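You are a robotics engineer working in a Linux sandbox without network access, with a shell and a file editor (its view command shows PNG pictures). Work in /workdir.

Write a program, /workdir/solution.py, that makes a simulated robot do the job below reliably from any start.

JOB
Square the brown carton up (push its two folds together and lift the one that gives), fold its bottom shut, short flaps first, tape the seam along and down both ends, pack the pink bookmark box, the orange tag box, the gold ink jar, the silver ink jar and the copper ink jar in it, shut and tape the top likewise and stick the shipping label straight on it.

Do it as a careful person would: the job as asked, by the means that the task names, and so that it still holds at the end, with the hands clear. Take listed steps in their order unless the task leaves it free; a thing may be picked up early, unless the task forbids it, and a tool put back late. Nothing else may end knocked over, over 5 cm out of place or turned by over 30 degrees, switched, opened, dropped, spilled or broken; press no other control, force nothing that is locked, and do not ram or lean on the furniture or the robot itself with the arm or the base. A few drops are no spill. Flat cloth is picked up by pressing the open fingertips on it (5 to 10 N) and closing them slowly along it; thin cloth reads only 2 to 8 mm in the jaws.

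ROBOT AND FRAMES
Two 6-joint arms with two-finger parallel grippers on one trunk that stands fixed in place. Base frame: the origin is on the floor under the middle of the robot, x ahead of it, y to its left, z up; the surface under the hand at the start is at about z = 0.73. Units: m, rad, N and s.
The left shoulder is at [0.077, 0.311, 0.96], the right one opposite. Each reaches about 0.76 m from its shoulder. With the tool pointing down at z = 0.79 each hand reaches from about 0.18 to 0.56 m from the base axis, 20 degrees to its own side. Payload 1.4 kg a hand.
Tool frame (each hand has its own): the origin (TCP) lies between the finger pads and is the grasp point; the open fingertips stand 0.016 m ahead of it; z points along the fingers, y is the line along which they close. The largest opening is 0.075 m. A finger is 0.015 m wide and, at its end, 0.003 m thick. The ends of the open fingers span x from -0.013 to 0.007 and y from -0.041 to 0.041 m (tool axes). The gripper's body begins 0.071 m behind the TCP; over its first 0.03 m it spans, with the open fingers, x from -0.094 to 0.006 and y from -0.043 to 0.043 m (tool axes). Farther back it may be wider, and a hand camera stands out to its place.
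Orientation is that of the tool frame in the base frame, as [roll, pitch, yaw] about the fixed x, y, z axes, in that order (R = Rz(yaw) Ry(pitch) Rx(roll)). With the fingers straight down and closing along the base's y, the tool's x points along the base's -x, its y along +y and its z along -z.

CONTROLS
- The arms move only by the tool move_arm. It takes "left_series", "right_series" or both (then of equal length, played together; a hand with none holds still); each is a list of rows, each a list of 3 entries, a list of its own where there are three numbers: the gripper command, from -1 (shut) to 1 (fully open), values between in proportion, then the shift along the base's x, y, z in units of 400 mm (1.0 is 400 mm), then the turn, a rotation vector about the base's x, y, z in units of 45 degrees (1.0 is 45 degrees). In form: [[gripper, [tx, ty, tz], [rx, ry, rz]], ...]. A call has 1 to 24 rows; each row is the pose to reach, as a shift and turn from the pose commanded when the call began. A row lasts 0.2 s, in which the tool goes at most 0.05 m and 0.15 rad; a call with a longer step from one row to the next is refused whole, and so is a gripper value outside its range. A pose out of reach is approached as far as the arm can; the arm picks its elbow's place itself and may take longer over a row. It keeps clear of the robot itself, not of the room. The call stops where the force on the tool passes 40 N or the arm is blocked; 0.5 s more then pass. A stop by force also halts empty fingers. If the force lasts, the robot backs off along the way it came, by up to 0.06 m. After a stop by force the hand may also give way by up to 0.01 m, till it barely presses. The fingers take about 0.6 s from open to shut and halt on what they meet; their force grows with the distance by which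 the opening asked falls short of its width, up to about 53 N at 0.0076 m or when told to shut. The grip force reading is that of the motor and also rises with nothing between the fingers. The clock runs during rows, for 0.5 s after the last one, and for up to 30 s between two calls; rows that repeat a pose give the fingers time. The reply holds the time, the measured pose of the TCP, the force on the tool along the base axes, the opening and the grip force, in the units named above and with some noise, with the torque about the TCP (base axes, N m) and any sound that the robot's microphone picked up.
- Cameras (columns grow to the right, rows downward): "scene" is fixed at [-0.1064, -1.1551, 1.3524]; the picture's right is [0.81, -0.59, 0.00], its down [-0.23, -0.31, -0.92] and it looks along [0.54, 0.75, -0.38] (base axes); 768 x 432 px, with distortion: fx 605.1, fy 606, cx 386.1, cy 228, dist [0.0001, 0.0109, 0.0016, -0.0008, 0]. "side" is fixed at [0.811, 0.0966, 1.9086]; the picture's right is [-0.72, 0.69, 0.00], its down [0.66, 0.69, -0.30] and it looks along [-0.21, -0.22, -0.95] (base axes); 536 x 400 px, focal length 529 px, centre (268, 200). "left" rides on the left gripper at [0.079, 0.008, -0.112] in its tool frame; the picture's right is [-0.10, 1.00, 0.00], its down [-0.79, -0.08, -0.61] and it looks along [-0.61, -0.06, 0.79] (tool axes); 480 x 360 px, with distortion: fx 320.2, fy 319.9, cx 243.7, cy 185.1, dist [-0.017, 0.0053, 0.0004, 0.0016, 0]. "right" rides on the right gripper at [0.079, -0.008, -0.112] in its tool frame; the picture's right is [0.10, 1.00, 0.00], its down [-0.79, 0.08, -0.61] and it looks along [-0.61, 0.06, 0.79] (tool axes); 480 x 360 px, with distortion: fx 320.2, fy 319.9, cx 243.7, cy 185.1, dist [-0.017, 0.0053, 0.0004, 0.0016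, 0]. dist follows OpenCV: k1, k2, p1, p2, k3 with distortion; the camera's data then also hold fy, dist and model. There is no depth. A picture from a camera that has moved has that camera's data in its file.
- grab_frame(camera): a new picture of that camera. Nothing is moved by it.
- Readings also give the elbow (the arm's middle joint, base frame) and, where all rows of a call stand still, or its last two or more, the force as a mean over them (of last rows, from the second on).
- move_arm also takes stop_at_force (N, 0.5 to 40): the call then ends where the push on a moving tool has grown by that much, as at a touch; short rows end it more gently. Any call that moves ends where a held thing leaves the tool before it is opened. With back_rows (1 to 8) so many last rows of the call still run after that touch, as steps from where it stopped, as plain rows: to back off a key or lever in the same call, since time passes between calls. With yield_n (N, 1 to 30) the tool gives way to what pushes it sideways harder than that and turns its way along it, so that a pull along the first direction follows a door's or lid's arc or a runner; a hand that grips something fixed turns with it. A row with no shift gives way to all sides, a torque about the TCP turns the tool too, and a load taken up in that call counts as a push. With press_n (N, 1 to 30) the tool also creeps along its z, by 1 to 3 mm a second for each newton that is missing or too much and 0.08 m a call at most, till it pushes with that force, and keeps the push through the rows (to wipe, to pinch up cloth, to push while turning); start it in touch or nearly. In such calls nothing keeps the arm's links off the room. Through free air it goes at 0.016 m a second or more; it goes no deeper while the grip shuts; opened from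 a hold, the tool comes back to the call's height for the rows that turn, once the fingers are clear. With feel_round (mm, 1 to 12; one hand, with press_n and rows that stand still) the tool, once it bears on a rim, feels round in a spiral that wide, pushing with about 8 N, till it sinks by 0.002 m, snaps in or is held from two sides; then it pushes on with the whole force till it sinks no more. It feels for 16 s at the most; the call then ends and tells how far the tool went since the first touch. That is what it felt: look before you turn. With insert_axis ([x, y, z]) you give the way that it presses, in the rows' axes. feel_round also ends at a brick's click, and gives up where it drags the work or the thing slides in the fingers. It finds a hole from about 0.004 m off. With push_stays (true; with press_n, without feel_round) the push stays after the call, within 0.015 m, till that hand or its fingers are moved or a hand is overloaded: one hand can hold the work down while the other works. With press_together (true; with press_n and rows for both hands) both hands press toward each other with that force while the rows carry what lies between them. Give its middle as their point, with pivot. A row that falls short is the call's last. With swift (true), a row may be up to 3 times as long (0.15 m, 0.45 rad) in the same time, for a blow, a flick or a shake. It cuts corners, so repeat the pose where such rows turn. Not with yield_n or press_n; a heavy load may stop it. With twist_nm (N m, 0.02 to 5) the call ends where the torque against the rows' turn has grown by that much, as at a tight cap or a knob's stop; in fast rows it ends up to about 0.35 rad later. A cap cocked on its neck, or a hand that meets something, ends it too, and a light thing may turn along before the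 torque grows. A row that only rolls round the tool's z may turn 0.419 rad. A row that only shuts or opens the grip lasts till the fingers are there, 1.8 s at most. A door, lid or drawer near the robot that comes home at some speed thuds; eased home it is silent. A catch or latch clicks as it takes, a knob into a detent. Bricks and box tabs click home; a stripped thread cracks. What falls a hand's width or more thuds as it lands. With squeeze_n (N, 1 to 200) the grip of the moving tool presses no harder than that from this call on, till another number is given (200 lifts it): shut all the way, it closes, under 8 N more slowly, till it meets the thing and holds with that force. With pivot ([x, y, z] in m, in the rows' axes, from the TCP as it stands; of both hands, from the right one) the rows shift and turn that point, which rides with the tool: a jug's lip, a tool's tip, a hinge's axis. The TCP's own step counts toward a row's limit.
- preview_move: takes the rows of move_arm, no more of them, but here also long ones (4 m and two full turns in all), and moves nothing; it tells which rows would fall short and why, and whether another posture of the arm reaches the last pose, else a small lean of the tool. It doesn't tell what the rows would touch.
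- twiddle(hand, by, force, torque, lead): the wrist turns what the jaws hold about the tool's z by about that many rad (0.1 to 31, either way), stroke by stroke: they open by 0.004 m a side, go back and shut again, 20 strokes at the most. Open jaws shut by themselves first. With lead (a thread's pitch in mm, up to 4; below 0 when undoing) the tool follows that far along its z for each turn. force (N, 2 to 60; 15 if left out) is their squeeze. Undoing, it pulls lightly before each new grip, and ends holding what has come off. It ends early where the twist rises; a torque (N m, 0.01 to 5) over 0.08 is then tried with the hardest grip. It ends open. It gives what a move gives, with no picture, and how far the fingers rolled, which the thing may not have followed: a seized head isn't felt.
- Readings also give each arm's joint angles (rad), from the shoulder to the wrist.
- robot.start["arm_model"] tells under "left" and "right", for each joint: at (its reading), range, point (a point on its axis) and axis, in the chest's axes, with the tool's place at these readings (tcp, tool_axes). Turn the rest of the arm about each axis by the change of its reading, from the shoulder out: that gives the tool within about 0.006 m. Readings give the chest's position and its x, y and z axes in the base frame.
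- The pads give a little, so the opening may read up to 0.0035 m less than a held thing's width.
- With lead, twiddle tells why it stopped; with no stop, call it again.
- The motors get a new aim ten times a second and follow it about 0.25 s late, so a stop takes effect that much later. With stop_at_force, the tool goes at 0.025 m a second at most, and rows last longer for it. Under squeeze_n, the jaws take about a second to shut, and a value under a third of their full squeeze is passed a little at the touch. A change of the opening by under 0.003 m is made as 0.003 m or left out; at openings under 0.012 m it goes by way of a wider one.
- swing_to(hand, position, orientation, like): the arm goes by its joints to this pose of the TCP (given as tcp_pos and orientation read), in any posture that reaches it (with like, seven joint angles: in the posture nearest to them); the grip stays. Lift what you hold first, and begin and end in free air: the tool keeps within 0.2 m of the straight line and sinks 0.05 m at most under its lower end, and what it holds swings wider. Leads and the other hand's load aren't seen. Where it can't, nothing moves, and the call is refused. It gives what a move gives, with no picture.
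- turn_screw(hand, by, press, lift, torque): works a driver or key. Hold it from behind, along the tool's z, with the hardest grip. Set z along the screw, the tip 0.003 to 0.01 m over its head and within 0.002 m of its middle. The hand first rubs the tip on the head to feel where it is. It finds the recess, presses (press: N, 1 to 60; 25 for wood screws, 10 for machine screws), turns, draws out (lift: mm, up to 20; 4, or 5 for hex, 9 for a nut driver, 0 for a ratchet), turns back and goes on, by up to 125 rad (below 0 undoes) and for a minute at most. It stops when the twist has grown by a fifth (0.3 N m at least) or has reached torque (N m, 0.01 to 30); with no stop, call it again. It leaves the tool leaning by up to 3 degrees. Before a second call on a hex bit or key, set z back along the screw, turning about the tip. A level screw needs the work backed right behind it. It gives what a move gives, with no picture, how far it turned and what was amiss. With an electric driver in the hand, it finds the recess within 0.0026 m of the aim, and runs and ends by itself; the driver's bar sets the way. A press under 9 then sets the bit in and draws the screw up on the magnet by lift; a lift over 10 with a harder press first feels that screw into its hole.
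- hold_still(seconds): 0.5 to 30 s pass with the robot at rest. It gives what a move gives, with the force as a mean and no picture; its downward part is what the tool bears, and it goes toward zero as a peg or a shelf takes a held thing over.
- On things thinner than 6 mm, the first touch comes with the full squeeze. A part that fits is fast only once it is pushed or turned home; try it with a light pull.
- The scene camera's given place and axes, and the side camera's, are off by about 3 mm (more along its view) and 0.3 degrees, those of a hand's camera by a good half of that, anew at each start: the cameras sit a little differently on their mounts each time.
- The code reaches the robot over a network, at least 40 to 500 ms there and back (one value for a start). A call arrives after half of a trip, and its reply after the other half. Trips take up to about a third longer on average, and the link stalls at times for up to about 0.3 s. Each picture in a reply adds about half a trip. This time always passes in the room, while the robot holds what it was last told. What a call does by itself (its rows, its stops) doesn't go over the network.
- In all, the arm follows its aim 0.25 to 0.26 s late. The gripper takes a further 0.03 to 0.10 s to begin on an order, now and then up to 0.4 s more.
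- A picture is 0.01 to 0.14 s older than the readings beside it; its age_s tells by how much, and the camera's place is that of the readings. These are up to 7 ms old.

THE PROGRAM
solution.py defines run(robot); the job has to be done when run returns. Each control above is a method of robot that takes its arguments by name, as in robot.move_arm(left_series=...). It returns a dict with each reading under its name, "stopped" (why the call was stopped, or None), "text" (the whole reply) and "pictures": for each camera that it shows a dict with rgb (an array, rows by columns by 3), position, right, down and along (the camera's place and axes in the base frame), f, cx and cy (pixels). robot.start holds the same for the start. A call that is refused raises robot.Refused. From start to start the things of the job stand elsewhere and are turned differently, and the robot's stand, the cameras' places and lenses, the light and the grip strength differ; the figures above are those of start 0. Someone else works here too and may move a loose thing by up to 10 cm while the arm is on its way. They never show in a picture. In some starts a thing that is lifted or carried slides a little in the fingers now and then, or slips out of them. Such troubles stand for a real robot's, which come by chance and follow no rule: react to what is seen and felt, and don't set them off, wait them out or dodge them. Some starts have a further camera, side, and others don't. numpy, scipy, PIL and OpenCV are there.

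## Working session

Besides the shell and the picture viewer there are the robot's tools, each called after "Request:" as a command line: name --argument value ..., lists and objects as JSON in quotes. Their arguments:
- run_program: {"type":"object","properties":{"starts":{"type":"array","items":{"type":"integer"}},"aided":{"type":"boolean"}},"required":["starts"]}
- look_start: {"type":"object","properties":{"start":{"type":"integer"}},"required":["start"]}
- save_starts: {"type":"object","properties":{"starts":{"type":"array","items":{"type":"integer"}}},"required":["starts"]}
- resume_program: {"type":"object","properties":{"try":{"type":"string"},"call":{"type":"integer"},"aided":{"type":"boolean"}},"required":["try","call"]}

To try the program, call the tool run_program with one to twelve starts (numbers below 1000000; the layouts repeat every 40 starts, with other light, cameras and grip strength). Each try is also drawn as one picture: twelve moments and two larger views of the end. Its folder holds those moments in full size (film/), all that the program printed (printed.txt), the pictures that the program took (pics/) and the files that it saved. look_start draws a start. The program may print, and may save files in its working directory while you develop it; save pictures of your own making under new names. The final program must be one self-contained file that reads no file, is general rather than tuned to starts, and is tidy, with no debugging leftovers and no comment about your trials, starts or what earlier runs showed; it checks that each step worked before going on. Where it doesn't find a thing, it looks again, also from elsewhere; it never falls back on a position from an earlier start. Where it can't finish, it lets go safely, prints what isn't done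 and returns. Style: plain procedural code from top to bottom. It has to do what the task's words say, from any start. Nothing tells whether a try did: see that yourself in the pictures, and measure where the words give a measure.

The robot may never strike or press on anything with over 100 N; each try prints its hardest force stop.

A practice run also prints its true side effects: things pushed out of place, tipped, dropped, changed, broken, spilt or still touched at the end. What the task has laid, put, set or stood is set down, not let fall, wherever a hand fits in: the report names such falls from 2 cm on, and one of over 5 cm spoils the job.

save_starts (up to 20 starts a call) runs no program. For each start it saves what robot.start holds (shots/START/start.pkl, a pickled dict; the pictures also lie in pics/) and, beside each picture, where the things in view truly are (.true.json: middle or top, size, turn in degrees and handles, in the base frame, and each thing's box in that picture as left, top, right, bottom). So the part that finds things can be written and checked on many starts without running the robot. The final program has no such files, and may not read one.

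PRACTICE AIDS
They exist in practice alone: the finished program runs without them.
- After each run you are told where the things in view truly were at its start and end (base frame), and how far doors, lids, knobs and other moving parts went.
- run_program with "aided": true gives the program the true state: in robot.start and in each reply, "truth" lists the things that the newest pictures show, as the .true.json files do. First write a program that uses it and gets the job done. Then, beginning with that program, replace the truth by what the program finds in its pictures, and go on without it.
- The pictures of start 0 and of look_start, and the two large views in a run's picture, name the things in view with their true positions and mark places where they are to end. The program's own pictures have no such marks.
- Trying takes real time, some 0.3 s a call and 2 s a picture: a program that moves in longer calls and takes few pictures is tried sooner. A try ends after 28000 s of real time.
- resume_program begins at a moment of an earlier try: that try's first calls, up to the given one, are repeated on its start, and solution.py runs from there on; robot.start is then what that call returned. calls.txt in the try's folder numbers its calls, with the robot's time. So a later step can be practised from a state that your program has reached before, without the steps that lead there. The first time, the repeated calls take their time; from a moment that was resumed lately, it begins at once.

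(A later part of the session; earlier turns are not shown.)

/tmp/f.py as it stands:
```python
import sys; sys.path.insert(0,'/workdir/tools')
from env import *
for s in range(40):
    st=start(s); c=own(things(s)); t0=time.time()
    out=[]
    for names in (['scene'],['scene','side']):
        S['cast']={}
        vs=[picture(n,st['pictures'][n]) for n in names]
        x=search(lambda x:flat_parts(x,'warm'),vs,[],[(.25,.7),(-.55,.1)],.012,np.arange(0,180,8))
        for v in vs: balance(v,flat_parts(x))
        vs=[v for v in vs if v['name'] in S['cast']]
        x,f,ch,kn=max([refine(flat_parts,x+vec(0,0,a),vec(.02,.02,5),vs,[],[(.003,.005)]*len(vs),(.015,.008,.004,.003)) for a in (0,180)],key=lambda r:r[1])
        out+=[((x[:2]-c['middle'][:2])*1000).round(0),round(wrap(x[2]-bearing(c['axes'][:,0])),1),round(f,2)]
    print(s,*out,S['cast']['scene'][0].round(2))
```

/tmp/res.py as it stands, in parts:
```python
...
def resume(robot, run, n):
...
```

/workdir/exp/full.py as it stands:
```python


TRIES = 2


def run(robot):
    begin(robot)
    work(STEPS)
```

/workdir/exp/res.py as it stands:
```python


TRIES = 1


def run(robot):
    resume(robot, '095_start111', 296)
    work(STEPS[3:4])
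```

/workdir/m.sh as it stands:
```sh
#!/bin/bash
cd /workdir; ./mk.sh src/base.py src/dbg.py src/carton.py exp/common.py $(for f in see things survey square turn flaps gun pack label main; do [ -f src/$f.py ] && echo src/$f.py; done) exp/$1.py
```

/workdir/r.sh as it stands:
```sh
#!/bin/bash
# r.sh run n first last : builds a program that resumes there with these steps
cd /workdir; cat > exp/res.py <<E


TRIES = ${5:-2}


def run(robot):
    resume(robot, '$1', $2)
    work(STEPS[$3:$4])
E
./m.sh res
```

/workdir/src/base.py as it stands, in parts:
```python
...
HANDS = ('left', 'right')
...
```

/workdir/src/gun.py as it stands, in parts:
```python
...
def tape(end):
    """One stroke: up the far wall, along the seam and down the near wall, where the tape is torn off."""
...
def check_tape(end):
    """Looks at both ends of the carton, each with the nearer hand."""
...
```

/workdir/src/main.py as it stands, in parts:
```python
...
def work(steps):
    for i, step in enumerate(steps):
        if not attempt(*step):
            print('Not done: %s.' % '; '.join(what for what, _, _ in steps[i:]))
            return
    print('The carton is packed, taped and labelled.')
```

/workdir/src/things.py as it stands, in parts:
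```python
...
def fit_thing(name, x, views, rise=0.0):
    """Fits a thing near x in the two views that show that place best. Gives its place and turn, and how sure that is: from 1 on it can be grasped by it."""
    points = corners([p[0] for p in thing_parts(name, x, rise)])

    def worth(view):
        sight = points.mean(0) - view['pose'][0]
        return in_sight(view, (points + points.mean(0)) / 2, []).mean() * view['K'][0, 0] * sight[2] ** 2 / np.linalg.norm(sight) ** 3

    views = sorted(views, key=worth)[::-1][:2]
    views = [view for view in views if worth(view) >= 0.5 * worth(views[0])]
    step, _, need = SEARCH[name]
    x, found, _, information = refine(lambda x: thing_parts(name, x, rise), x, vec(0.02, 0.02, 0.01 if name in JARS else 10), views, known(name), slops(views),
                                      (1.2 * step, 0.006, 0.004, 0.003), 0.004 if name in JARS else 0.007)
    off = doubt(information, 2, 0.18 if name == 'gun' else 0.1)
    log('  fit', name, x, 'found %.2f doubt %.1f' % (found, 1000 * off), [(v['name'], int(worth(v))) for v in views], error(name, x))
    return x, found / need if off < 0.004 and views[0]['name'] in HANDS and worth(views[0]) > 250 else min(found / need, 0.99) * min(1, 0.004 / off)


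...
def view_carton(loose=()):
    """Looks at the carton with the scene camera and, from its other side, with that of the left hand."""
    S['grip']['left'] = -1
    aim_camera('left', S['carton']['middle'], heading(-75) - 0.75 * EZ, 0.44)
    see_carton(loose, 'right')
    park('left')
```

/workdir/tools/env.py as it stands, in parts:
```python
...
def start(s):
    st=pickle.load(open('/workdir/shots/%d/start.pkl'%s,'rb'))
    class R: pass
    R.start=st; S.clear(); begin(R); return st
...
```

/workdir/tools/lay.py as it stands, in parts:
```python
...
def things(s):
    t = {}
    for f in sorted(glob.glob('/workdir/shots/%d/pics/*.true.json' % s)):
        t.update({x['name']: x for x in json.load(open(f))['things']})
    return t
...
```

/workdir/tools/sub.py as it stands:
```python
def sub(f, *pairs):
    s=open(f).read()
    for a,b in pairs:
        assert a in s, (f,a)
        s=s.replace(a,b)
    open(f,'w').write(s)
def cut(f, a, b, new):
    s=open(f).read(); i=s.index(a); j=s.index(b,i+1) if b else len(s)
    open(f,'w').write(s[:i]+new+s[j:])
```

View /workdir/v/a.png

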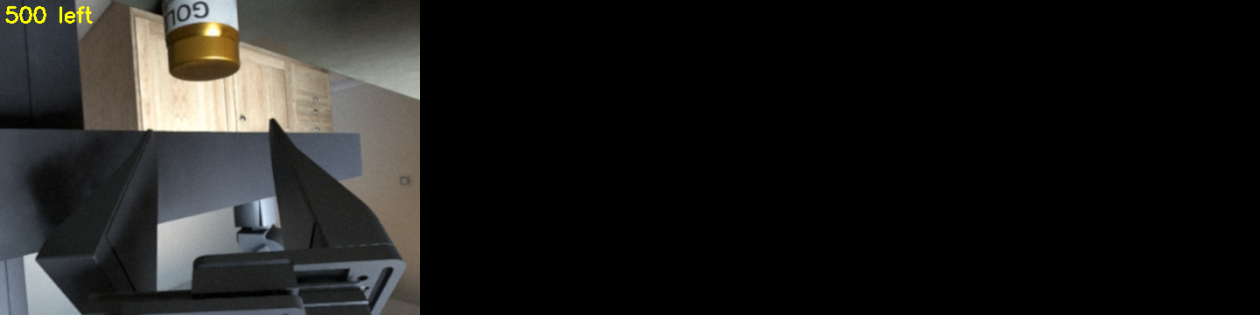

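```bash
cd /workdir; cat src/see.py
```

```text
# ---------------------------------------------------------------- pictures

# A colour's direction from the table's hue (red over green, green over blue), its tolerance, and the strengths between which it sets in.
HUES = {'tan': (52, 38, 0.25, 0.65), 'card': (60, 50, 0.1, 0.45), 'pink': (-38, 18, 0.05, 0.18), 'orange': (50, 16, 0.17, 0.35),
        'gold': (73, 8, 0.15, 0.4), 'copper': (42, 11, 0.17, 0.4), 'green': (165, 28, 0.08, 0.2), 'red': (-5, 22, 0.1, 0.3), 'tape': (60, 14, 0.2, 0.4)}
CUBE = np.array([[x, y, z] for x in (-1, 1) for y in (-1, 1) for z in (-1, 1)], float)
DRUM = np.array([heading(a) + z * EZ for a in range(0, 360, 15) for z in (-1, 1)])


def ramp(v, low, high):
    return np.clip((v - low) / (high - low), 0, 1)


def nudged(at, by):
    return at[0] + by[:3], from_rotvec(by[3:6]) @ at[1]


def picture(name, shot=None):
    """A camera's view: where it stood, its lens, brightness and hues without the lens's distortion, and what the arms hide."""
    shot = shot or grab(name)
    K = np.array([[shot['f'], 0, shot['cx'] - 0.5], [0, shot.get('fy', shot['f']), shot['cy'] - 0.5], [0, 0, 1]])
    rgba = cv2.undistort(np.dstack([shot['rgb'], np.ones(shot['rgb'].shape[:2])]).astype(np.float32), K, np.array(shot.get('dist', np.zeros(5)), float))
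    sharp, soft = [cv2.GaussianBlur(rgba[..., :3], (0, 0), blur) + 10 for blur in (0.6, 1.0)]
    view = dict(name=name, K=K, look=np.dstack([sharp.mean(2), 3 * (soft[..., 0] - soft[..., 1]), 2 * (soft[..., 1] - soft[..., 2])]),
                hues=np.log(soft[..., :2] / soft[..., 1:]), glare=ramp(soft[..., 0], 240, 258), free=(rgba[..., 3] > 0.99).astype(np.uint8), arms=np.zeros((0, 4)), likeness={})
    view['pose'] = vec(*shot['position']), Rotation.from_matrix(np.array([shot[k] for k in ('right', 'down', 'along')]).T).as_matrix()
    if name in HANDS:
        p, R = read_pose(name)
        view.update(q=read_joints(name), mount=(R.T @ (view['pose'][0] - p), R.T @ view['pose'][1]))
        view['pose'] = within(pose(name), view['mount'])
        fingers = hand_shape(name, width(name))[:64, :3]
        for side in (0, 1):
            ends = np.vstack([fingers[side::2], fingers[side::2] * vec(1, 0, 1) + (side - 0.5) * width(name) * EY])
            cv2.fillConvexPoly(view['free'], cv2.convexHull(pixels(dict(view, pose=view['mount']), ends)[0].astype(np.int32)), 0)
        view['free'][int(K[1, 2] + 0.32 * K[1, 1]):] = 0
    else:
        view['pose'] = nudged(view['pose'], S['nudge'].get(name, np.zeros(6)))
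    view['free'] = cv2.erode(view['free'], np.ones((11, 11), np.uint8), borderValue=0)
    for hand in HANDS:
        middles, radii, _ = arm_balls(hand, read_joints(hand), hand_shape(hand, width(hand)))
        upper = middles[-1] + np.linspace(0.25, 1, 4)[:, None] * (shoulder(hand) - middles[-1])
        balls = np.vstack([np.c_[middles, np.maximum(radii, 0.012) + 0.004], np.c_[upper, np.full(4, 0.05)]])
        view['arms'] = np.vstack([view['arms'], balls[-14 - len(S['held'][hand]):-14] if hand == name else balls])
    return view


def pixels(view, points):
    """Where points lie in a picture, and their depth."""
    h = (points - view['pose'][0]) @ (view['pose'][1] @ view['K'].T)
    return h[..., :2] / np.maximum(h[..., 2:], 0.001), h[..., 2]


def sample(image, uv):
    return cv2.remap(image, uv.reshape(-1, uv.shape[-2], 2).astype(np.float32), None, cv2.INTER_LINEAR).reshape(uv.shape[:-1] + image.shape[2:])


def likeness(view, colour):
    """How much each pixel has a colour, from 0 to 1; of warm and white only differences count."""
    if colour not in view['likeness']:
        *cast, tan = np.median(S['cast'].get(view['name'], [(-0.04, 0.07, 0.22)]), 0)
        (a, b), light = np.moveaxis(view['hues'] - cast, 2, 0), view['look'][..., 0]
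        if colour == 'warm':
            like = np.minimum(a + b, 0.5) / 0.12
        elif colour == 'white':
            like = np.log(light) / 0.4 - np.maximum(np.hypot(a, b) - 0.15, 0) / 0.1
        elif colour == 'silver':
            like = ramp(0.5 * a + b, 0.08, -0.08) * ramp(np.abs(a - 0.4 * b), 0.16, 0.09)
        else:
            direction, tolerance, weak, strong = HUES[colour]
            strength = (a + b) / tan if colour in ('tan', 'card') else np.hypot(a, b)
            like = ramp(strength, weak, strong) * ramp(np.abs(wrap(np.degrees(np.arctan2(b, a)) - direction)), 1.8 * tolerance, tolerance) * ramp(light, 18, 30)
        view['likeness'][colour] = like.astype(np.float32)
    return view['likeness'][colour]


def crossings(origin, points, boxes):
    """For rays from an origin through points, the share of the way at which each enters each box, or infinity."""
    middle, axes, half = [np.array(part) for part in zip(*boxes)]
    start, way = np.einsum('bi,bij->bj', origin - middle, axes), np.einsum('ni,bij->nbj', points - origin, axes) + 1e-12
    near, far = ((-np.sign(way) * half - start) / way).max(-1), ((np.sign(way) * half - start) / way).min(-1)
    return np.where((near < far) & (near > 0), near, np.inf)


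def in_sight(view, points, boxes):
    origin, (uv, depth) = view['pose'][0], pixels(view, points)
    rays, balls = points - origin, view['arms'][:, :3] - origin
    length = np.linalg.norm(rays, axis=1)
    along = np.clip(rays @ balls.T / length[:, None], 0, length[:, None])
    hidden = ((balls ** 2).sum(1) - 2 * along * (rays @ balls.T) / length[:, None] + along ** 2 < view['arms'][:, 3] ** 2).any(1)
    if len(boxes):
        hidden |= crossings(origin, points, boxes).min(1) < 1
    return (depth > 0.03) & (sample(view['free'], uv[None])[0] > 0) & ~hidden


def balance(view, parts):
    """Notes the hue that the table has round the flat carton in this camera, and how much warmer the carton is."""
    line = contour(view, parts, [], 0.005)
    if len(line['points']) > 30:
        table, card = [np.median(sample(view['hues'], pixels(view, line['points'][None] + side * line['out'])[0])[0], 0) for side in (0.025, -0.015)]
        S['cast'].setdefault(view['name'], []).append(np.r_[table, np.clip((card - table).sum(), 0.12, 0.3)])


# ---------------------------------------------------------------- fitting shapes to pictures

def vertices(parts):
    """A part is a box, its colour, and CUBE or DRUM for its form."""
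    return [middle + (form * half) @ axes.T for (middle, axes, half), _, form in parts]


def contour(view, parts, others, spacing):
    """Points on the outlines of parts, each between two vertices, with the direction out of the outline.
    Where others is a list of boxes, only the points that the view shows."""
    origin, rows, first, every = view['pose'][0], [np.zeros((0, 4))], 0, vertices(parts)
    for i, ends in enumerate(every):
        uv, depth = pixels(view, ends)
        if depth.min() > 0.02:
            a = cv2.convexHull(uv.astype(np.float32), returnPoints=False)[:, 0]
            b = np.roll(a, -1)
            lengths = np.linalg.norm(ends[b] - ends[a], axis=1)
            gone = np.arange(spacing / 2, lengths.sum(), spacing)
            j = np.searchsorted(lengths.cumsum(), gone)
            rows.append(np.c_[first + a[j], first + b[j], 1 - (lengths.cumsum()[j] - gone) / lengths[j], np.full(len(j), i)])
        first += len(ends)
    rows, every = np.vstack(rows), np.vstack(every)
    (a, b, part), share = rows[:, [0, 1, 3]].T.astype(int), rows[:, 2:3]
    points = every[a] + (every[b] - every[a]) * share
    out = np.cross(every[b] - every[a], points - origin)
    out /= np.linalg.norm(out, axis=1, keepdims=True) + 1e-12
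    line = dict(a=a, b=b, share=share, points=points, out=out, colour=np.array([p[1] for p in parts])[part])
    if not len(points):
        return dict(line, backed=np.zeros(0, bool))
    hits = crossings(origin, points + 0.003 * out, [p[0] for p in parts])
    hits[np.arange(len(part)), part] = np.inf
    hits[(np.array([p[1] for p in parts]) != line['colour'][:, None]) & (hits > 0.98)] = np.inf
    behind = (hits.min(1) - 1) * np.linalg.norm(points - origin, axis=1)
    keep = (behind > 0.012) & (others is None or in_sight(view, points, others))
    return {key: value[keep] for key, value in dict(line, backed=np.isfinite(behind)).items()}


def colours(view, line, uv):
    """How much pixels have the colour of the outline's point that they belong to; the points run along the first axis."""
    found = np.zeros(uv.shape[:-1], np.float32)
    for colour in set(line['colour']):
        found[line['colour'] == colour] = sample(likeness(view, colour), uv[line['colour'] == colour])
    return found


def edges(view, line, reach):
    """The likeliest edge within a reach of each point of an outline: how far out it lies, how sure it is, and a pixel's size there."""
    pixel = pixels(view, line['points'])[1] / view['K'][0, 0]
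    count = int(max(reach / np.median(pixel), 1.5) * 2)
    offsets = np.arange(-count - 6, count + 7) / 2
    uv = pixels(view, line['points'][:, None] + (pixel[:, None] * offsets)[..., None] * line['out'][:, None])[0]
    look, own, free = sample(view['look'], uv), np.clip(colours(view, line, uv), 0, 1), sample(view['free'], uv)
    drop, lit = look[:, 4:-8] - look[:, 8:-4], np.isin(line['colour'], ('card', 'white'))[:, None]
    change = np.where(lit, np.maximum(drop @ vec(1, 0.4, 0.6), 0), np.linalg.norm(drop, axis=-1))
    maybe = np.maximum(own, sample(view['glare'], uv))
    inner, outer = np.maximum(maybe[:, :-12], maybe[:, 2:-10]), np.minimum(own[:, 12:], own[:, 10:-2])
    inner = np.maximum(inner, 0.8 * ramp(look[:, :-12, 0] / (look[:, 12:, 0] + 1), 1.1, 1.3) * np.isin(line['colour'], ('card', 'tan'))[:, None])
    sure = change / (change + 0.1 * np.maximum(look[:, :-12, 0], look[:, 12:, 0]) + 3) * (0.15 + 0.85 * inner) * (1 - np.where(line['backed'][:, None], 0.4, 0.75 * outer * ~lit)) * free[:, 6:-6]
    sure[:, 1:-1] *= (change[:, 1:-1] >= change[:, 2:]) & (change[:, 1:-1] >= change[:, :-2])
    j = 1 + (sure * np.exp(-0.5 * (offsets[6:-6] * 2 / count) ** 2))[:, 1:-1].argmax(1)
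    i = np.arange(len(j))
    before, peak, after = change[i, j - 1], change[i, j], change[i, j + 1]
    fine = np.clip((after - before) / (4 * peak - 2 * before - 2 * after + 1e-9), -0.5, 0.5)
    return (offsets[j + 6] + fine / 2) * pixel, sure[i, j], pixel


def cover(view, parts, move, margin):
    """How well an outline parts its colour from the rest, for each of many ways in which move shifts its points."""
    line = contour(view, parts, None, 1.5 * margin)
    line = {key: value[~line['backed']] for key, value in line.items()}
    if not len(line['points']):
        return 0
    inner, outer = [pixels(view, move(line['points'] + side * margin * line['out']).swapaxes(0, 1))[0] for side in (-1, 1)]
    return ((np.clip(colours(view, line, inner) - colours(view, line, outer), -0.5, 1) - 0.2) * sample(view['free'], inner) * sample(view['free'], outer)).sum(0)


def search(make, views, others, middle, extent, step, yaws, count=1):
    """Of the free places within an extent of a middle and these turns, those few at which make(x, y, yaw) covers its colours best."""
    shifts = np.array([[x, y, 0] for x in np.arange(-extent[0], extent[0], step) for y in np.arange(-extent[1], extent[1], step)])
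    scores, peaks = np.zeros((len(yaws), len(shifts))), []
    for view in views:
        for i, yaw in enumerate(yaws):
            scores[i] += cover(view, make(vec(*middle[:2], yaw)), lambda points: points + shifts[:, None], step)
    if len(others):
        scores[:, gaps(make(vec(*middle[:2], 0))[0][0][0] + shifts, others) < 0.01] = -np.inf
    for _ in range(count):
        i, j = np.unravel_index(scores.argmax(), scores.shape)
        peaks.append(vec(*(middle[:2] + shifts[j, :2]), yaws[i]))
        scores[np.ix_(np.abs(wrap(np.asarray(yaws) - yaws[i])) < 25, np.linalg.norm(shifts - shifts[j], axis=1) < 3 * step)] = -np.inf
    return peaks


def refine(make, x, spread, views, others, slops, reaches, spacing=0.007, blur=0.001):
    """Fits the numbers x of the shape make(x) to the edges in views, each of which may be off by its slop in place and turn.
    Edges may seem to lie out by blur pixels. Gives x, the share of the outline that was found,
    and for all numbers (x, then six a view, then its blur) their changes and what is known of them."""
    n, prior = len(x), np.concatenate([spread] + [np.repeat(slop, 3) for slop in slops] + [np.full(len(views), blur)])
    change = np.zeros(len(prior))
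    for reach in reaches:
        parts = make(x + change[:n])
        slopes = np.stack([np.vstack(vertices(make(x + change[:n] + 0.01 * d))) - np.vstack(vertices(parts)) for d in np.diag(spread)] or [np.vstack(vertices(parts))], -1)[..., :n] / 0.01
        rows, found = [np.zeros((0, len(prior) + 3))], []
        for i, view in enumerate(views):
            view = dict(view, pose=nudged(view['pose'], change[n + 6 * i:n + 6 * i + 6]))
            line = contour(view, parts, others, spacing)
            if len(line['points']) > 3:
                miss, sure, pixel = edges(view, line, reach)
                J = np.zeros((len(miss), len(prior)))
                J[:, :n] = np.einsum('ni,nij->nj', line['out'], slopes[line['a']] + (slopes[line['b']] - slopes[line['a']]) * line['share'][..., None])
                J[:, n + 6 * i:n + 6 * i + 6] = -np.c_[line['out'], np.cross(line['points'] - view['pose'][0], line['out'])] * np.repeat(slops[i], 3)
                J[:, i - len(views)], miss = blur * pixel, miss - change[i - len(views)] * pixel
                rows.append(np.c_[J, miss, sure ** 2, np.hypot(pixel, 0.0007)])
                found += list(((sure > 0.25) & (np.abs(miss) < 2 * pixel + 0.001))[~line['backed']])
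        rows, step = np.vstack(rows), np.zeros(len(prior))
        J, (miss, sure, size) = rows[:, :-3], rows[:, -3:].T
        for tolerance in (1, 0.5, 0.3, 0.25):
            weight = sure / size ** 2 / (1 + ((miss - J @ step) / np.maximum(tolerance * reach, size)) ** 2) ** 2
            information = J.T * weight @ J + np.eye(len(prior))
            step = np.linalg.solve(information, J.T @ (weight * miss) - change / prior)
        change += step * prior
    return x + change[:n], np.sum(found) / (len(found) + 8), change, information / np.outer(prior, prior)
```

```bash
cd /workdir; python3 - <<'E'
exec(open('tools/sub.py').read())
sub('src/things.py',
("""    return x, found / need if off < 0.004 and views[0]['name'] in HANDS and worth(views[0]) > 250 else min(found / need, 0.99) * min(1, 0.004 / off)
""", """    good = off < 0.004 and views[0]['name'] in HANDS and worth(views[0]) > 250 and views[0]['pose'][1][2, 2] < -0.15
    return x, found / need if good else min(found / need, 0.99) * min(1, 0.004 / off)
"""))
E
./r.sh 095_start111 269 3 4 1; grep -n "MARK\|bear" runs/095_start111/log.txt | head -20; cat > exp/tp.py <<'E'


TRIES = 1
CASES = {111: ('095_start111', 296), 130: ('095_start130', 269)}


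def run(robot):
    t = robot.start['t']
    for run, n in CASES.values():
        for line in open('/workdir/runs/%s/calls.txt' % run):
            pass
    import pickle
    for run, n in CASES.values():
        f = open('/workdir/runs/%s/rec.pkl' % run, 'rb')
        while True:
            r = pickle.load(f)
            if r[0] == 'move' and r[1] == n:
                break
        if np.allclose(r[2]['left_tcp_pos'], robot.start['left_tcp_pos'], atol=0.002):
            break
    resume(robot, run, n)
    work([('tape', lambda: (tape(0), view_carton(), check_tape(0)), ())])
E
./m.sh tp
```

```text
96:MARK finding the things 49
236:MARK squaring the carton up 126
278:MARK standing it on its top 157
380:MARK creased 227
415:bear right cost 0.5
424:MARK first 263
466:MARK shut 296
520:bear left cost 2.2
526:MARK steady 330
660:MARK shut 404
710:bear left cost 2.8
716:MARK steady 436
```

Request:
resume_program --try "095_start111" --call 296 --aided true

```text
start 111: the program ran to its end; ended at 806 s after 73 calls; force stops 0; side effects: none; picture: runs/096_start111/film.png
truly, at the start (base frame, m): brown carton middle [0.518, -0.175, 0.732], turned -83.0 degrees; pink bookmark box middle [0.485, 0.105, 0.746], turned -90.0 degrees; brown carton inside top [0.474, -0.181, 0.808], turned -83.0 degrees; orange tag box middle [0.57, 0.105, 0.75], turned -90.0 degrees; gold ink jar middle [0.648, 0.169, 0.754], turned -90.0 degrees; silver ink jar middle [0.648, 0.105, 0.754], turned -90.0 degrees; copper ink jar middle [0.648, 0.041, 0.754], turned -90.0 degrees; shipping label middle [0.753, 0.05, 0.805], turned -109.0 degrees; brown carton front bottom flap middle [0.43, -0.186, 0.732], turned to 0.0 degrees (shut 90.0, open 0.0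); brown carton left bottom flap middle [0.429, -0.151, 0.738], turned to 0.0 degrees (shut 90.0, open 0.0); brown carton back bottom flap middle [0.449, -0.335, 0.741], turned to 0.0 degrees (shut 90.0, open 0.0); brown carton left wall middle [0.514, -0.14, 0.738], turned to 2.0 degrees (shut 90.0, open 0.0); brown carton right bottom flap middle [0.457, -0.369, 0.734], turned to -0.0 degrees (shut 90.0, open 0.0); brown carton back wall middle [0.537, -0.324, 0.741], turned to 178.0 degrees (shut 90.0, open 0.0); brown carton right wall middle [0.541, -0.359, 0.734], turned to 2.0 degrees (shut 90.0, open 0.0); brown carton left top flap middle [0.598, -0.13, 0.738], turned to 0.0 degrees (shut 90.0, open 0.0)
truly, at the end (base frame, m): brown carton middle [0.508, -0.127, 0.856], turned 142.0 degrees; pink bookmark box middle [0.485, 0.105, 0.746], turned -90.0 degrees; brown carton inside top [0.462, -0.188, 0.901], turned 142.0 degrees; orange tag box middle [0.57, 0.105, 0.75], turned -90.0 degrees; gold ink jar middle [0.648, 0.169, 0.754], turned -90.0 degrees; silver ink jar middle [0.648, 0.105, 0.754], turned -90.0 degrees; copper ink jar middle [0.648, 0.041, 0.754], turned -90.0 degrees; shipping label middle [0.753, 0.05, 0.805], turned -109.0 degrees; brown carton back wall middle [0.412, -0.247, 0.856], turned to 91.6 degrees (shut 90.0, open 0.0); brown carton back bottom flap middle [0.435, -0.216, 0.907], turned to 89.8 degrees (shut 90.0, open 0.0); brown carton left bottom flap middle [0.519, -0.231, 0.903], turned to 89.8 degrees (shut 90.0, open 0.0); brown carton left wall middle [0.549, -0.255, 0.856], turned to 88.4 degrees (shut 90.0, open 0.0); red tape gun middle [0.445, -0.588, 0.759], turned 44.0 degrees; brown carton back top flap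 middle [0.412, -0.247, 0.768], turned to -0.3 degrees (shut 90.0, open 0.0); brown carton right bottom flap middle [0.401, -0.143, 0.901], turned to 92.8 degrees (shut 90.0, open 0.0); brown carton front bottom flap middle [0.485, -0.158, 0.907], turned to 90.1 degrees (shut 90.0, open 0.0)
truly, parts that move: brown carton front bottom flap turns from 90 (shut) to 0 (open) degrees: 0 at the start, 0 to 90.3 on the way, 90.1 at the end; brown carton left bottom flap turns from 90 (shut) to 0 (open) degrees: 0 at the start, 0 to 105 on the way, 89.8 at the end; brown carton back bottom flap turns from 90 (shut) to 0 (open) degrees: 0 at the start, -2.2 to 90 on the way, 89.8 at the end; brown carton left wall turns from 90 (shut) to 0 (open) degrees: 2 at the start, 2 to 135 on the way, 88.4 at the end; brown carton right bottom flap turns from 90 (shut) to 0 (open) degrees: -0 at the start, -4.7 to 172 on the way, 92.8 at the end; brown carton back wall turns from 90 (shut) to 0 (open) degrees: 178 at the start, 45 to 178 on the way, 91.6 at the end; brown carton right wall turns from 90 (shut) to 0 (open) degrees: 2 at the start, 2 to 135 on the way, 88.4 at the end; brown carton left top flap turns from 90 (shut) to 0 (open) degrees: 0 at the start, 0 to 0 on the way, 0 at the end
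The carton is packed, taped and labelled.
```

Request:
resume_program --try "095_start130" --call 269 --aided true

```text
start 130: the program ran to its end; ended at 717 s after 72 calls; force stops 0; side effects: none; picture: runs/097_start130/film.png
truly, at the start (base frame, m): brown carton middle [0.409, -0.17, 0.732], turned -84.0 degrees; pink bookmark box middle [0.343, 0.115, 0.746], turned -91.0 degrees; brown carton inside top [0.365, -0.174, 0.808], turned -84.0 degrees; orange tag box middle [0.428, 0.114, 0.75], turned -91.0 degrees; gold ink jar middle [0.507, 0.176, 0.754], turned -91.0 degrees; silver ink jar middle [0.506, 0.112, 0.754], turned -91.0 degrees; copper ink jar middle [0.505, 0.048, 0.754], turned -91.0 degrees; shipping label middle [0.64, 0.039, 0.805], turned -92.0 degrees; brown carton left bottom flap middle [0.321, -0.143, 0.738], turned to 0.0 degrees (shut 90.0, open 0.0); brown carton front bottom flap middle [0.321, -0.179, 0.732], turned to 0.0 degrees (shut 90.0, open 0.0); brown carton left wall middle [0.406, -0.135, 0.738], turned to 2.0 degrees (shut 90.0, open 0.0); brown carton back bottom flap middle [0.335, -0.328, 0.741], turned to 0.0 degrees (shut 90.0, open 0.0); brown carton back wall middle [0.424, -0.319, 0.741], turned to 178.0 degrees (shut 90.0, open 0.0); brown carton left top flap middle [0.49, -0.127, 0.738], turned to 0.0 degrees (shut 90.0, open 0.0); brown carton front top flap middle [0.498, -0.161, 0.732], turned to 0.0 degrees (shut 90.0, open 0.0); brown carton right bottom flap middle [0.343, -0.362, 0.734], turned to -0.0 degrees (shut 90.0, open 0.0)
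truly, at the end (base frame, m): brown carton middle [0.48, -0.129, 0.856], turned 141.0 degrees; pink bookmark box middle [0.343, 0.115, 0.746], turned -91.0 degrees; brown carton inside top [0.431, -0.189, 0.901], turned 141.0 degrees; orange tag box middle [0.428, 0.114, 0.75], turned -91.0 degrees; gold ink jar middle [0.507, 0.176, 0.754], turned -91.0 degrees; silver ink jar middle [0.506, 0.112, 0.754], turned -91.0 degrees; copper ink jar middle [0.505, 0.048, 0.754], turned -91.0 degrees; shipping label middle [0.64, 0.039, 0.805], turned -92.0 degrees; brown carton back wall middle [0.38, -0.247, 0.856], turned to 91.6 degrees (shut 90.0, open 0.0); brown carton back bottom flap middle [0.404, -0.217, 0.908], turned to 89.2 degrees (shut 90.0, open 0.0); brown carton left bottom flap middle [0.488, -0.233, 0.903], turned to 89.9 degrees (shut 90.0, open 0.0); brown carton left wall middle [0.517, -0.258, 0.856], turned to 88.4 degrees (shut 90.0, open 0.0); red tape gun middle [0.424, -0.591, 0.759], turned 44.0 degrees; brown carton back top flap middle [0.38, -0.247, 0.768], turned to -0.9 degrees (shut 90.0, open 0.0); brown carton right bottom flap middle [0.372, -0.142, 0.901], turned to 92.9 degrees (shut 90.0, open 0.0); brown carton front bottom flap middle [0.456, -0.159, 0.907], turned to 90.2 degrees (shut 90.0, open 0.0)
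truly, parts that move: brown carton left bottom flap turns from 90 (shut) to 0 (open) degrees: 0 at the start, -2.1 to 100.4 on the way, 89.9 at the end; brown carton front bottom flap turns from 90 (shut) to 0 (open) degrees: 0 at the start, -0.9 to 90.3 on the way, 90.2 at the end; brown carton left wall turns from 90 (shut) to 0 (open) degrees: 2 at the start, 2 to 135 on the way, 88.4 at the end; brown carton back bottom flap turns from 90 (shut) to 0 (open) degrees: 0 at the start, -1.9 to 89.3 on the way, 89.2 at the end; brown carton back wall turns from 90 (shut) to 0 (open) degrees: 178 at the start, 45 to 178 on the way, 91.6 at the end; brown carton left top flap turns from 90 (shut) to 0 (open) degrees: 0 at the start, 0 to 0 on the way, 0 at the end; brown carton front top flap turns from 90 (shut) to 0 (open) degrees: 0 at the start, 0 to 4.2 on the way, 1.9 at the end; brown carton right bottom flap turns from 90 (shut) to 0 (open) degrees: -0 at the start, -5.1 to 172 on the way, 92.9 at the end
The carton is packed, taped and labelled.
```

```bash
cd /workdir; for r in $(ls runs | tail -2); do echo == $r; grep -E " off | edge | near |^heard|snap|tape " runs/$r/log.txt | sed -E 's/\. /  /g; s/\.\]/]/g; s/ +/ /g; s/\[ /[/g; s/ F \[.*//' | tr '\n' ';'; echo; done
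```

```text
== 096_start111
STEP tape 296 650.6; off 4 [-2 -0 -12]; off 19 [-3 -1 -13]; off 31 [-4 -0 -5]; edge -18 past -27 sunk 2 False; edge -13 past -23 sunk 3 False; edge -9 past -17 sunk 3 False; edge -4 past -8 sunk 4 False; edge 0 past 4 sunk 2 True; edge 5 past 11 sunk 8 True; edge 9 past 17 sunk 35 True; off 7 [-21 -2 -6]; off 16 [-12 -3 -4]; off 35 [3 -3 -2]; off 70 [11 -3 -2]; off 113 [9 -4 -2]; off 143 [3 -5 -2]; off 173 [3 -4 -1]; off 198 [5 -3 -1]; edge -18 past -24 sunk -0 False; edge -13 past -20 sunk -0 False; edge -9 past -17 sunk 0 False; edge -4 past -14 sunk 0 False; edge 0 past -7 sunk -0 True; edge 5 past -2 sunk 0 True; edge 9 past 15 sunk 15 True; near 0.009 [6 -6 -0]; near 0.015 [7 -4 0]; near 0.025 [7 -3 3]; near 0.037 [7 -3 4]; near 0.05 [7 -4 4]; ! heard: snap;heard ripripripripripripripripripripripripsnap; tape wall right [True, True]; tape wall left [True, True]; tape top [None, None, None, None, None, None, None, None, None, None, None, None, None, None];MARK tape 369;
== 097_start130
STEP tape 269 569.5; off 4 [3 2 -7]; off 19 [1 2 -10]; off 31 [1 1 -7]; edge -18 past -29 sunk -2 False; edge -13 past -23 sunk -2 False; edge -9 past -21 sunk -2 False; edge -4 past -12 sunk -2 False; edge 0 past -9 sunk -5 True; edge 5 past -0 sunk -1 True; edge 9 past 8 sunk 9 True; edge 14 past 11 sunk 32 True; off 7 [-22 -4 -4]; off 16 [-13 -4 -3]; off 35 [2 -4 -2]; off 70 [8 -3 -2]; off 113 [7 -4 -2]; off 143 [-0 -4 -1]; off 173 [-0 -3 -0]; off 198 [5 -3 0]; edge -18 past -23 sunk -0 False; edge -13 past -22 sunk -0 False; edge -9 past -19 sunk -0 False; edge -4 past -14 sunk -0 False; edge 0 past -9 sunk -0 True; edge 5 past 9 sunk 14 True; near 0.009 [4 -4 -0]; near 0.015 [5 -4 -1]; near 0.025 [6 -4 -0]; near 0.037 [6 -4 2]; near 0.05 [6 -4 2]; ! heard: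 snap;heard ripripripripripripripripripripripripripsnap; tape wall right [None, None]; tape wall left [True, True]; tape top [True, True, True, True, True, True, True, None, None, None, None, None, None, None];MARK tape 341;
```

```bash
cd /workdir; for r in runs/09[5-7]*; do echo $r $(ls -l --time-style=+%T $r/pics | sed -n 2p | awk '{print $6}') $(stat -c '%w' $r | cut -c12-19) $(stat -c '%y' $r/log.txt $r/rec.pkl $r/film.png | cut -c12-19) pics $(ls $r/pics/*.png | wc -l) $(du -sh $r | cut -f1); done; df -h /workdir | tail -1; ls runs/095_start141; grep -E "^STEP" runs/095_start141/log.txt; nproc
```

```text
runs/095_start111 00:00:00 21:21:31 21:32:56 21:32:56 00:00:00 pics 76 84M
runs/095_start123 00:00:00 21:21:32 21:33:01 21:33:01 00:00:00 pics 86 91M
runs/095_start130 00:00:00 21:21:30 21:31:43 21:31:43 00:00:00 pics 67 73M
runs/095_start141 00:00:00 21:21:31 21:42:34 21:42:34 00:00:00 pics 142 156M
runs/096_start111 00:00:00 21:48:39 21:57:36 21:57:36 00:00:00 pics 5 9.6M
runs/097_start130 00:00:00 21:58:16 22:06:17 22:06:17 00:00:00 pics 5 9.6M
/dev/vda        252G  5.1G   77G   7% /
calls.txt
film
film.png
log.txt
pics
printed.txt
rec.pkl
solution.py
STEP finding the things None 0.0
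STEP squaring the carton up 51 139.2
STEP standing it on its top 144 299.5
STEP shutting and taping the bottom 175 387.0
STEP turning the carton over 374 761.1
STEP packing the pink bookmark box 425 887.8
STEP packing the orange tag box 466 973.7
STEP packing the gold ink jar 506 1056.9
STEP packing the gold ink jar 536 1125.5
STEP packing the silver ink jar 559 1176.6
STEP packing the copper ink jar 618 1306.6
STEP shutting and taping the top 638 1350.6
STEP taking the label 824 1692.6
STEP laying the label on 843 1735.6
STEP rubbing the label on 863 1774.5
STEP putting the tape gun back 880 1824.2
2
```

View /workdir/runs/095_start141/film.png

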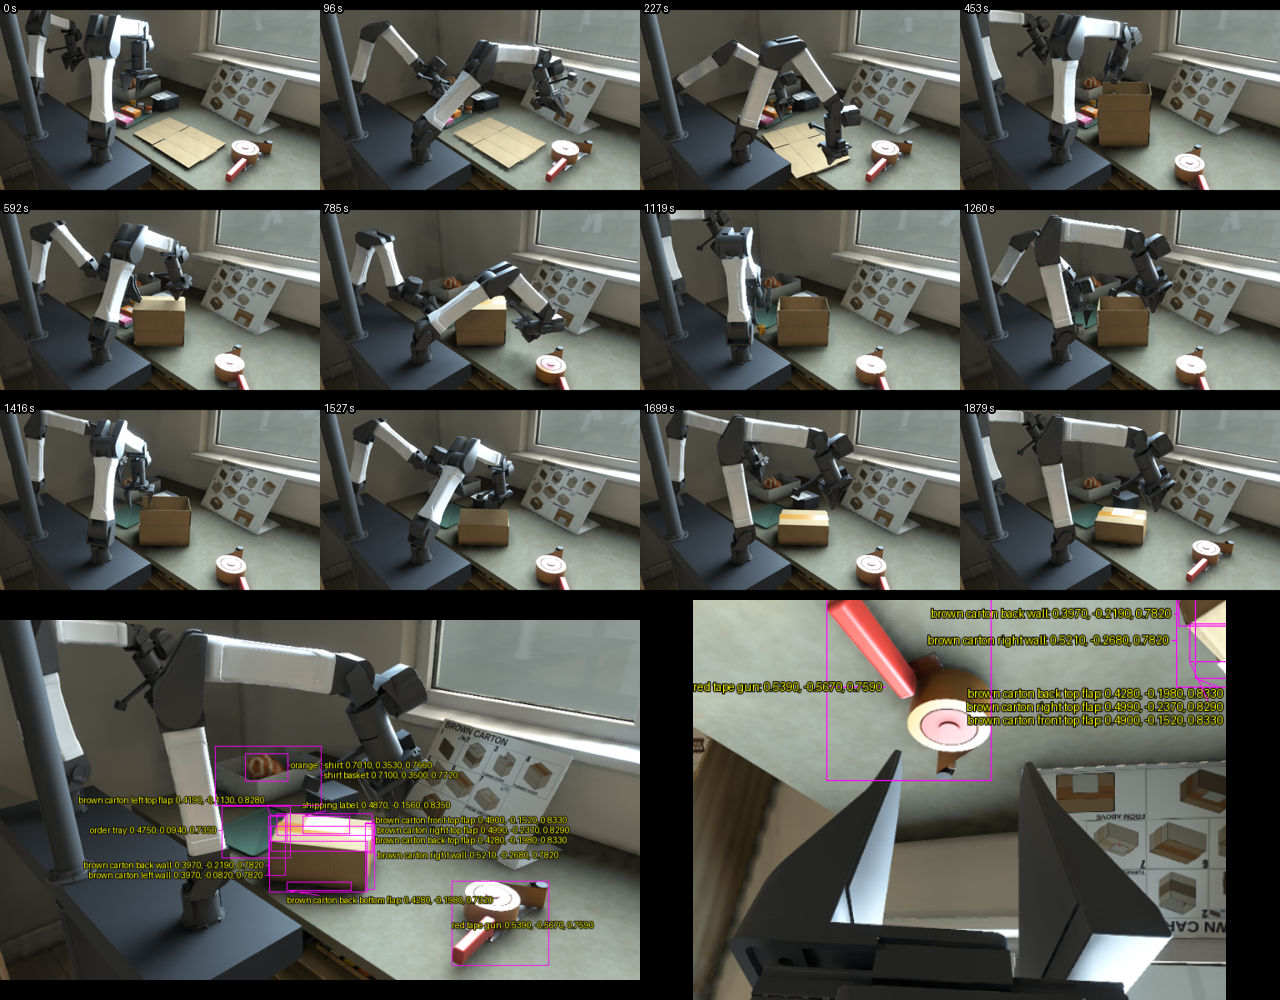

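```bash
cd /workdir; sed -i 's/TRIES = 2/TRIES = 3/' exp/full.py; ./m.sh full; python3 -m pyflakes solution.py 2>/dev/null | head
```

```text
(no output)
```

Request:
run_program --starts '[200,201,202,204,205,206,207,209,211,212,213,214]' --aided true

```text
start 200: the program ran to its end; ended at 2064 s after 888 calls; force stops 0; side effects: none; picture: runs/098_start200/film.png
truly, at the start (base frame, m): pink bookmark box middle [0.391, 0.108, 0.746], turned -94.0 degrees; brown carton inside top [0.459, -0.151, 0.808], turned -91.0 degrees; orange tag box middle [0.476, 0.102, 0.75], turned -94.0 degrees; gold ink jar middle [0.558, 0.16, 0.754], turned -94.0 degrees; silver ink jar middle [0.554, 0.097, 0.754], turned -94.0 degrees; copper ink jar middle [0.549, 0.033, 0.754], turned -94.0 degrees; shipping label middle [0.65, 0.035, 0.805], turned -85.0 degrees; brown carton left bottom flap middle [0.419, -0.116, 0.738], turned to 0.0 degrees (shut 90.0, open 0.0); brown carton front bottom flap middle [0.414, -0.151, 0.732], turned to 0.0 degrees (shut 90.0, open 0.0); brown carton back bottom flap middle [0.412, -0.301, 0.741], turned to 0.0 degrees (shut 90.0, open 0.0); brown carton right bottom flap middle [0.416, -0.336, 0.734], turned to -0.0 degrees (shut 90.0, open 0.0); brown carton left wall middle [0.504, -0.117, 0.738], turned to 2.0 degrees (shut 90.0, open 0.0); brown carton back wall middle [0.501, -0.302, 0.741], turned to 178.0 degrees (shut 90.0, open 0.0); brown carton right wall middle [0.5, -0.337, 0.734], turned to 2.0 degrees (shut 90.0, open 0.0); brown carton left top flap middle [0.589, -0.118, 0.738], turned to 0.0 degrees (shut 90.0, open 0.0); brown carton front top flap middle [0.592, -0.153, 0.732],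 turned to 0.0 degrees (shut 90.0, open 0.0)
truly, at the end (base frame, m): brown carton middle [0.511, -0.146, 0.782], turned -38.0 degrees; orange tag box middle [0.474, -0.255, 0.753], turned 136.0 degrees; shipping label middle [0.485, -0.186, 0.836], turned -129.0 degrees; brown carton back top flap middle [0.44, -0.238, 0.834], turned to 89.1 degrees (shut 90.0, open 0.0); brown carton back wall middle [0.417, -0.268, 0.782], turned to 90.7 degrees (shut 90.0, open 0.0); brown carton right top flap middle [0.521, -0.253, 0.829], turned to 89.8 degrees (shut 90.0, open 0.0); red tape gun middle [0.493, -0.587, 0.759], turned 18.0 degrees; brown carton left top flap middle [0.406, -0.161, 0.826], turned to 94.0 degrees (shut 90.0, open 0.0); brown carton front top flap middle [0.487, -0.176, 0.833], turned to 90.1 degrees (shut 90.0, open 0.0); brown carton right wall middle [0.552, -0.276, 0.782], turned to 89.3 degrees (shut 90.0, open 0.0); brown carton back bottom flap middle [0.44, -0.238, 0.732], turned to 90.0 degrees (shut 90.0, open 0.0); brown carton left wall middle [0.376, -0.138, 0.782], turned to 89.3 degrees (shut 90.0, open 0.0); brown carton left bottom flap middle [0.406, -0.161, 0.735], turned to 89.7 degrees (shut 90.0, open 0.0); order tray middle [0.471, 0.102, 0.735], turned -94.0 degrees; orange t-shirt middle [0.701, 0.353, 0.766], its own corners (two of the hem, then the upper outer ends) [[0.705, 0.274, 0.735], [0.697, 0.346, 0.735], [0.799, 0.403, 0.735], [0.624, 0.299, 0.735]], the middle of its top edge [0.723, 0.437, 0.739], 21% lying open; shirt basket middle [0.71, 0.35, 0.772], turned 0.0 degrees
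truly, parts that move: brown carton left bottom flap turns from 90 (shut) to 0 (open) degrees: 0 at the start, -1.5 to 99.1 on the way, 89.7 at the end; brown carton front bottom flap turns from 90 (shut) to 0 (open) degrees: 0 at the start, -2.5 to 90.3 on the way, 90 at the end; brown carton back bottom flap turns from 90 (shut) to 0 (open) degrees: 0 at the start, -1.9 to 90.3 on the way, 90 at the end; brown carton right bottom flap turns from 90 (shut) to 0 (open) degrees: -0 at the start, -4.7 to 172 on the way, 89.7 at the end; brown carton left wall turns from 90 (shut) to 0 (open) degrees: 2 at the start, 2 to 135 on the way, 89.3 at the end; brown carton back wall turns from 90 (shut) to 0 (open) degrees: 178 at the start, 45 to 178 on the way, 90.7 at the end; brown carton right wall turns from 90 (shut) to 0 (open) degrees: 2 at the start, 2 to 135 on the way, 89.3 at the end; brown carton left top flap turns from 90 (shut) to 0 (open) degrees: 0 at the start, -1.1 to 172 on the way, 94 at the end
While packing the silver ink jar: the silver ink jar is not to be found.
The carton is packed, taped and labelled.

start 201: the program ran to its end; ended at 969 s after 454 calls; force stops 0; side effects: none; picture: runs/098_start201/film.png
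truly, at the start (base frame, m): pink bookmark box middle [0.393, 0.101, 0.746], turned -86.0 degrees; brown carton inside top [0.442, -0.219, 0.808], turned -62.0 degrees; orange tag box middle [0.478, 0.107, 0.75], turned -86.0 degrees; gold ink jar middle [0.551, 0.177, 0.754], turned -86.0 degrees; silver ink jar middle [0.556, 0.113, 0.754], turned -86.0 degrees; copper ink jar middle [0.56, 0.049, 0.754], turned -86.0 degrees; shipping label middle [0.688, 0.034, 0.805], turned -76.0 degrees; brown carton left bottom flap middle [0.39, -0.207, 0.738], turned to 0.0 degrees (shut 90.0, open 0.0); brown carton front bottom flap middle [0.403, -0.24, 0.732], turned to 0.0 degrees (shut 90.0, open 0.0); brown carton left wall middle [0.465, -0.167, 0.738], turned to 2.0 degrees (shut 90.0, open 0.0); brown carton back bottom flap middle [0.474, -0.372, 0.741], turned to 0.0 degrees (shut 90.0, open 0.0); brown carton left top flap middle [0.54, -0.127, 0.738], turned to 0.0 degrees (shut 90.0, open 0.0); brown carton back wall middle [0.552, -0.331, 0.741], turned to 178.0 degrees (shut 90.0, open 0.0); brown carton front top flap middle [0.56, -0.157, 0.732], turned to 0.0 degrees (shut 90.0, open 0.0); brown carton right bottom flap middle [0.493, -0.402, 0.734], turned to -0.0 degrees (shut 90.0, open 0.0); brown carton right wall middle [0.569, -0.362, 0.734], turned to 2.0 degrees (shut 90.0, open 0.0)
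truly, at the end (base frame, m): brown carton middle [0.537, -0.143, 0.856], turned 128.0 degrees; pink bookmark box middle [0.393, 0.101, 0.746], turned -86.0 degrees; brown carton inside top [0.477, -0.191, 0.901], turned 128.0 degrees; orange tag box middle [0.478, 0.107, 0.75], turned -86.0 degrees; gold ink jar middle [0.551, 0.177, 0.754], turned -86.0 degrees; silver ink jar middle [0.556, 0.113, 0.754], turned -86.0 degrees; copper ink jar middle [0.56, 0.049, 0.754], turned -86.0 degrees; shipping label middle [0.688, 0.034, 0.805], turned -76.0 degrees; brown carton back wall middle [0.412, -0.233, 0.856], turned to 92.6 degrees (shut 90.0, open 0.0); brown carton back bottom flap middle [0.442, -0.209, 0.907], turned to 90.1 degrees (shut 90.0, open 0.0); brown carton left bottom flap middle [0.521, -0.245, 0.903], turned to 90.0 degrees (shut 90.0, open 0.0); brown carton left wall middle [0.543, -0.276, 0.856], turned to 87.4 degrees (shut 90.0, open 0.0); brown carton back top flap middle [0.412, -0.233, 0.768], turned to -0.5 degrees (shut 90.0, open 0.0); brown carton front bottom flap middle [0.507, -0.167, 0.907], turned to 90.3 degrees (shut 90.0, open 0.0); brown carton right bottom flap middle [0.428, -0.131, 0.901], turned to 93.1 degrees (shut 90.0, open 0.0); brown carton left top flap middle [0.544, -0.277, 0.772], turned to -0.9 degrees (shut 90.0, open 0.0)
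truly, parts that move: brown carton left bottom flap turns from 90 (shut) to 0 (open) degrees: 0 at the start, -3 to 96.6 on the way, 90 at the end; brown carton front bottom flap turns from 90 (shut) to 0 (open) degrees: 0 at the start, -1.2 to 90.3 on the way, 90.3 at the end; brown carton left wall turns from 90 (shut) to 0 (open) degrees: 2 at the start, 2 to 135 on the way, 87.4 at the end; brown carton back bottom flap turns from 90 (shut) to 0 (open) degrees: 0 at the start, -0.1 to 90.3 on the way, 90.1 at the end; brown carton left top flap turns from 90 (shut) to 0 (open) degrees: 0 at the start, -1 to 0 on the way, -0.9 at the end; brown carton back wall turns from 90 (shut) to 0 (open) degrees: 178 at the start, 45 to 178 on the way, 92.6 at the end; brown carton front top flap turns from 90 (shut) to 0 (open) degrees: 0 at the start, -0.1 to 3.3 on the way, 2 at the end; brown carton right bottom flap turns from 90 (shut) to 0 (open) degrees: -0 at the start, -3.3 to 172 on the way, 93.1 at the end
While squaring the carton up: the fold does not give.
While shutting and taping the bottom: the tape tore.
While shutting and taping the bottom: the right arm was stopped on its way.
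While shutting and taping the bottom: the right arm finds no free way.
Not done: shutting and taping the bottom; turning the carton over; packing the pink bookmark box; packing the orange tag box; packing the gold ink jar; packing the silver ink jar; packing the copper ink jar; shutting and taping the top; taking the label; laying the label on; rubbing the label on; putting the tape gun back.

start 202: the program ran to its end; ended at 434 s after 188 calls; force stops 0; side effects: order tray was pushed out of place; picture: runs/098_start202/film.png
truly, at the start (base frame, m): brown carton middle [0.481, -0.097, 0.732], turned -74.0 degrees; pink bookmark box middle [0.392, 0.152, 0.746], turned -89.0 degrees; brown carton inside top [0.438, -0.109, 0.808], turned -74.0 degrees; orange tag box middle [0.477, 0.153, 0.75], turned -89.0 degrees; gold ink jar middle [0.554, 0.218, 0.754], turned -89.0 degrees; silver ink jar middle [0.555, 0.154, 0.754], turned -89.0 degrees; copper ink jar middle [0.556, 0.09, 0.754], turned -89.0 degrees; shipping label middle [0.691, 0.084, 0.805], turned -95.0 degrees; brown carton left bottom flap middle [0.39, -0.086, 0.738], turned to 0.0 degrees (shut 90.0, open 0.0); brown carton front bottom flap middle [0.396, -0.121, 0.732], turned to 0.0 degrees (shut 90.0, open 0.0); brown carton left wall middle [0.472, -0.063, 0.738], turned to 2.0 degrees (shut 90.0, open 0.0); brown carton back bottom flap middle [0.437, -0.265, 0.741], turned to 0.0 degrees (shut 90.0, open 0.0); brown carton right bottom flap middle [0.45, -0.298, 0.734], turned to -0.0 degrees (shut 90.0, open 0.0); brown carton back wall middle [0.522, -0.241, 0.741], turned to 178.0 degrees (shut 90.0, open 0.0); brown carton left top flap middle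 [0.553, -0.04, 0.738], turned to 0.0 degrees (shut 90.0, open 0.0); brown carton front top flap middle [0.567, -0.072, 0.732], turned to 0.0 degrees (shut 90.0, open 0.0)
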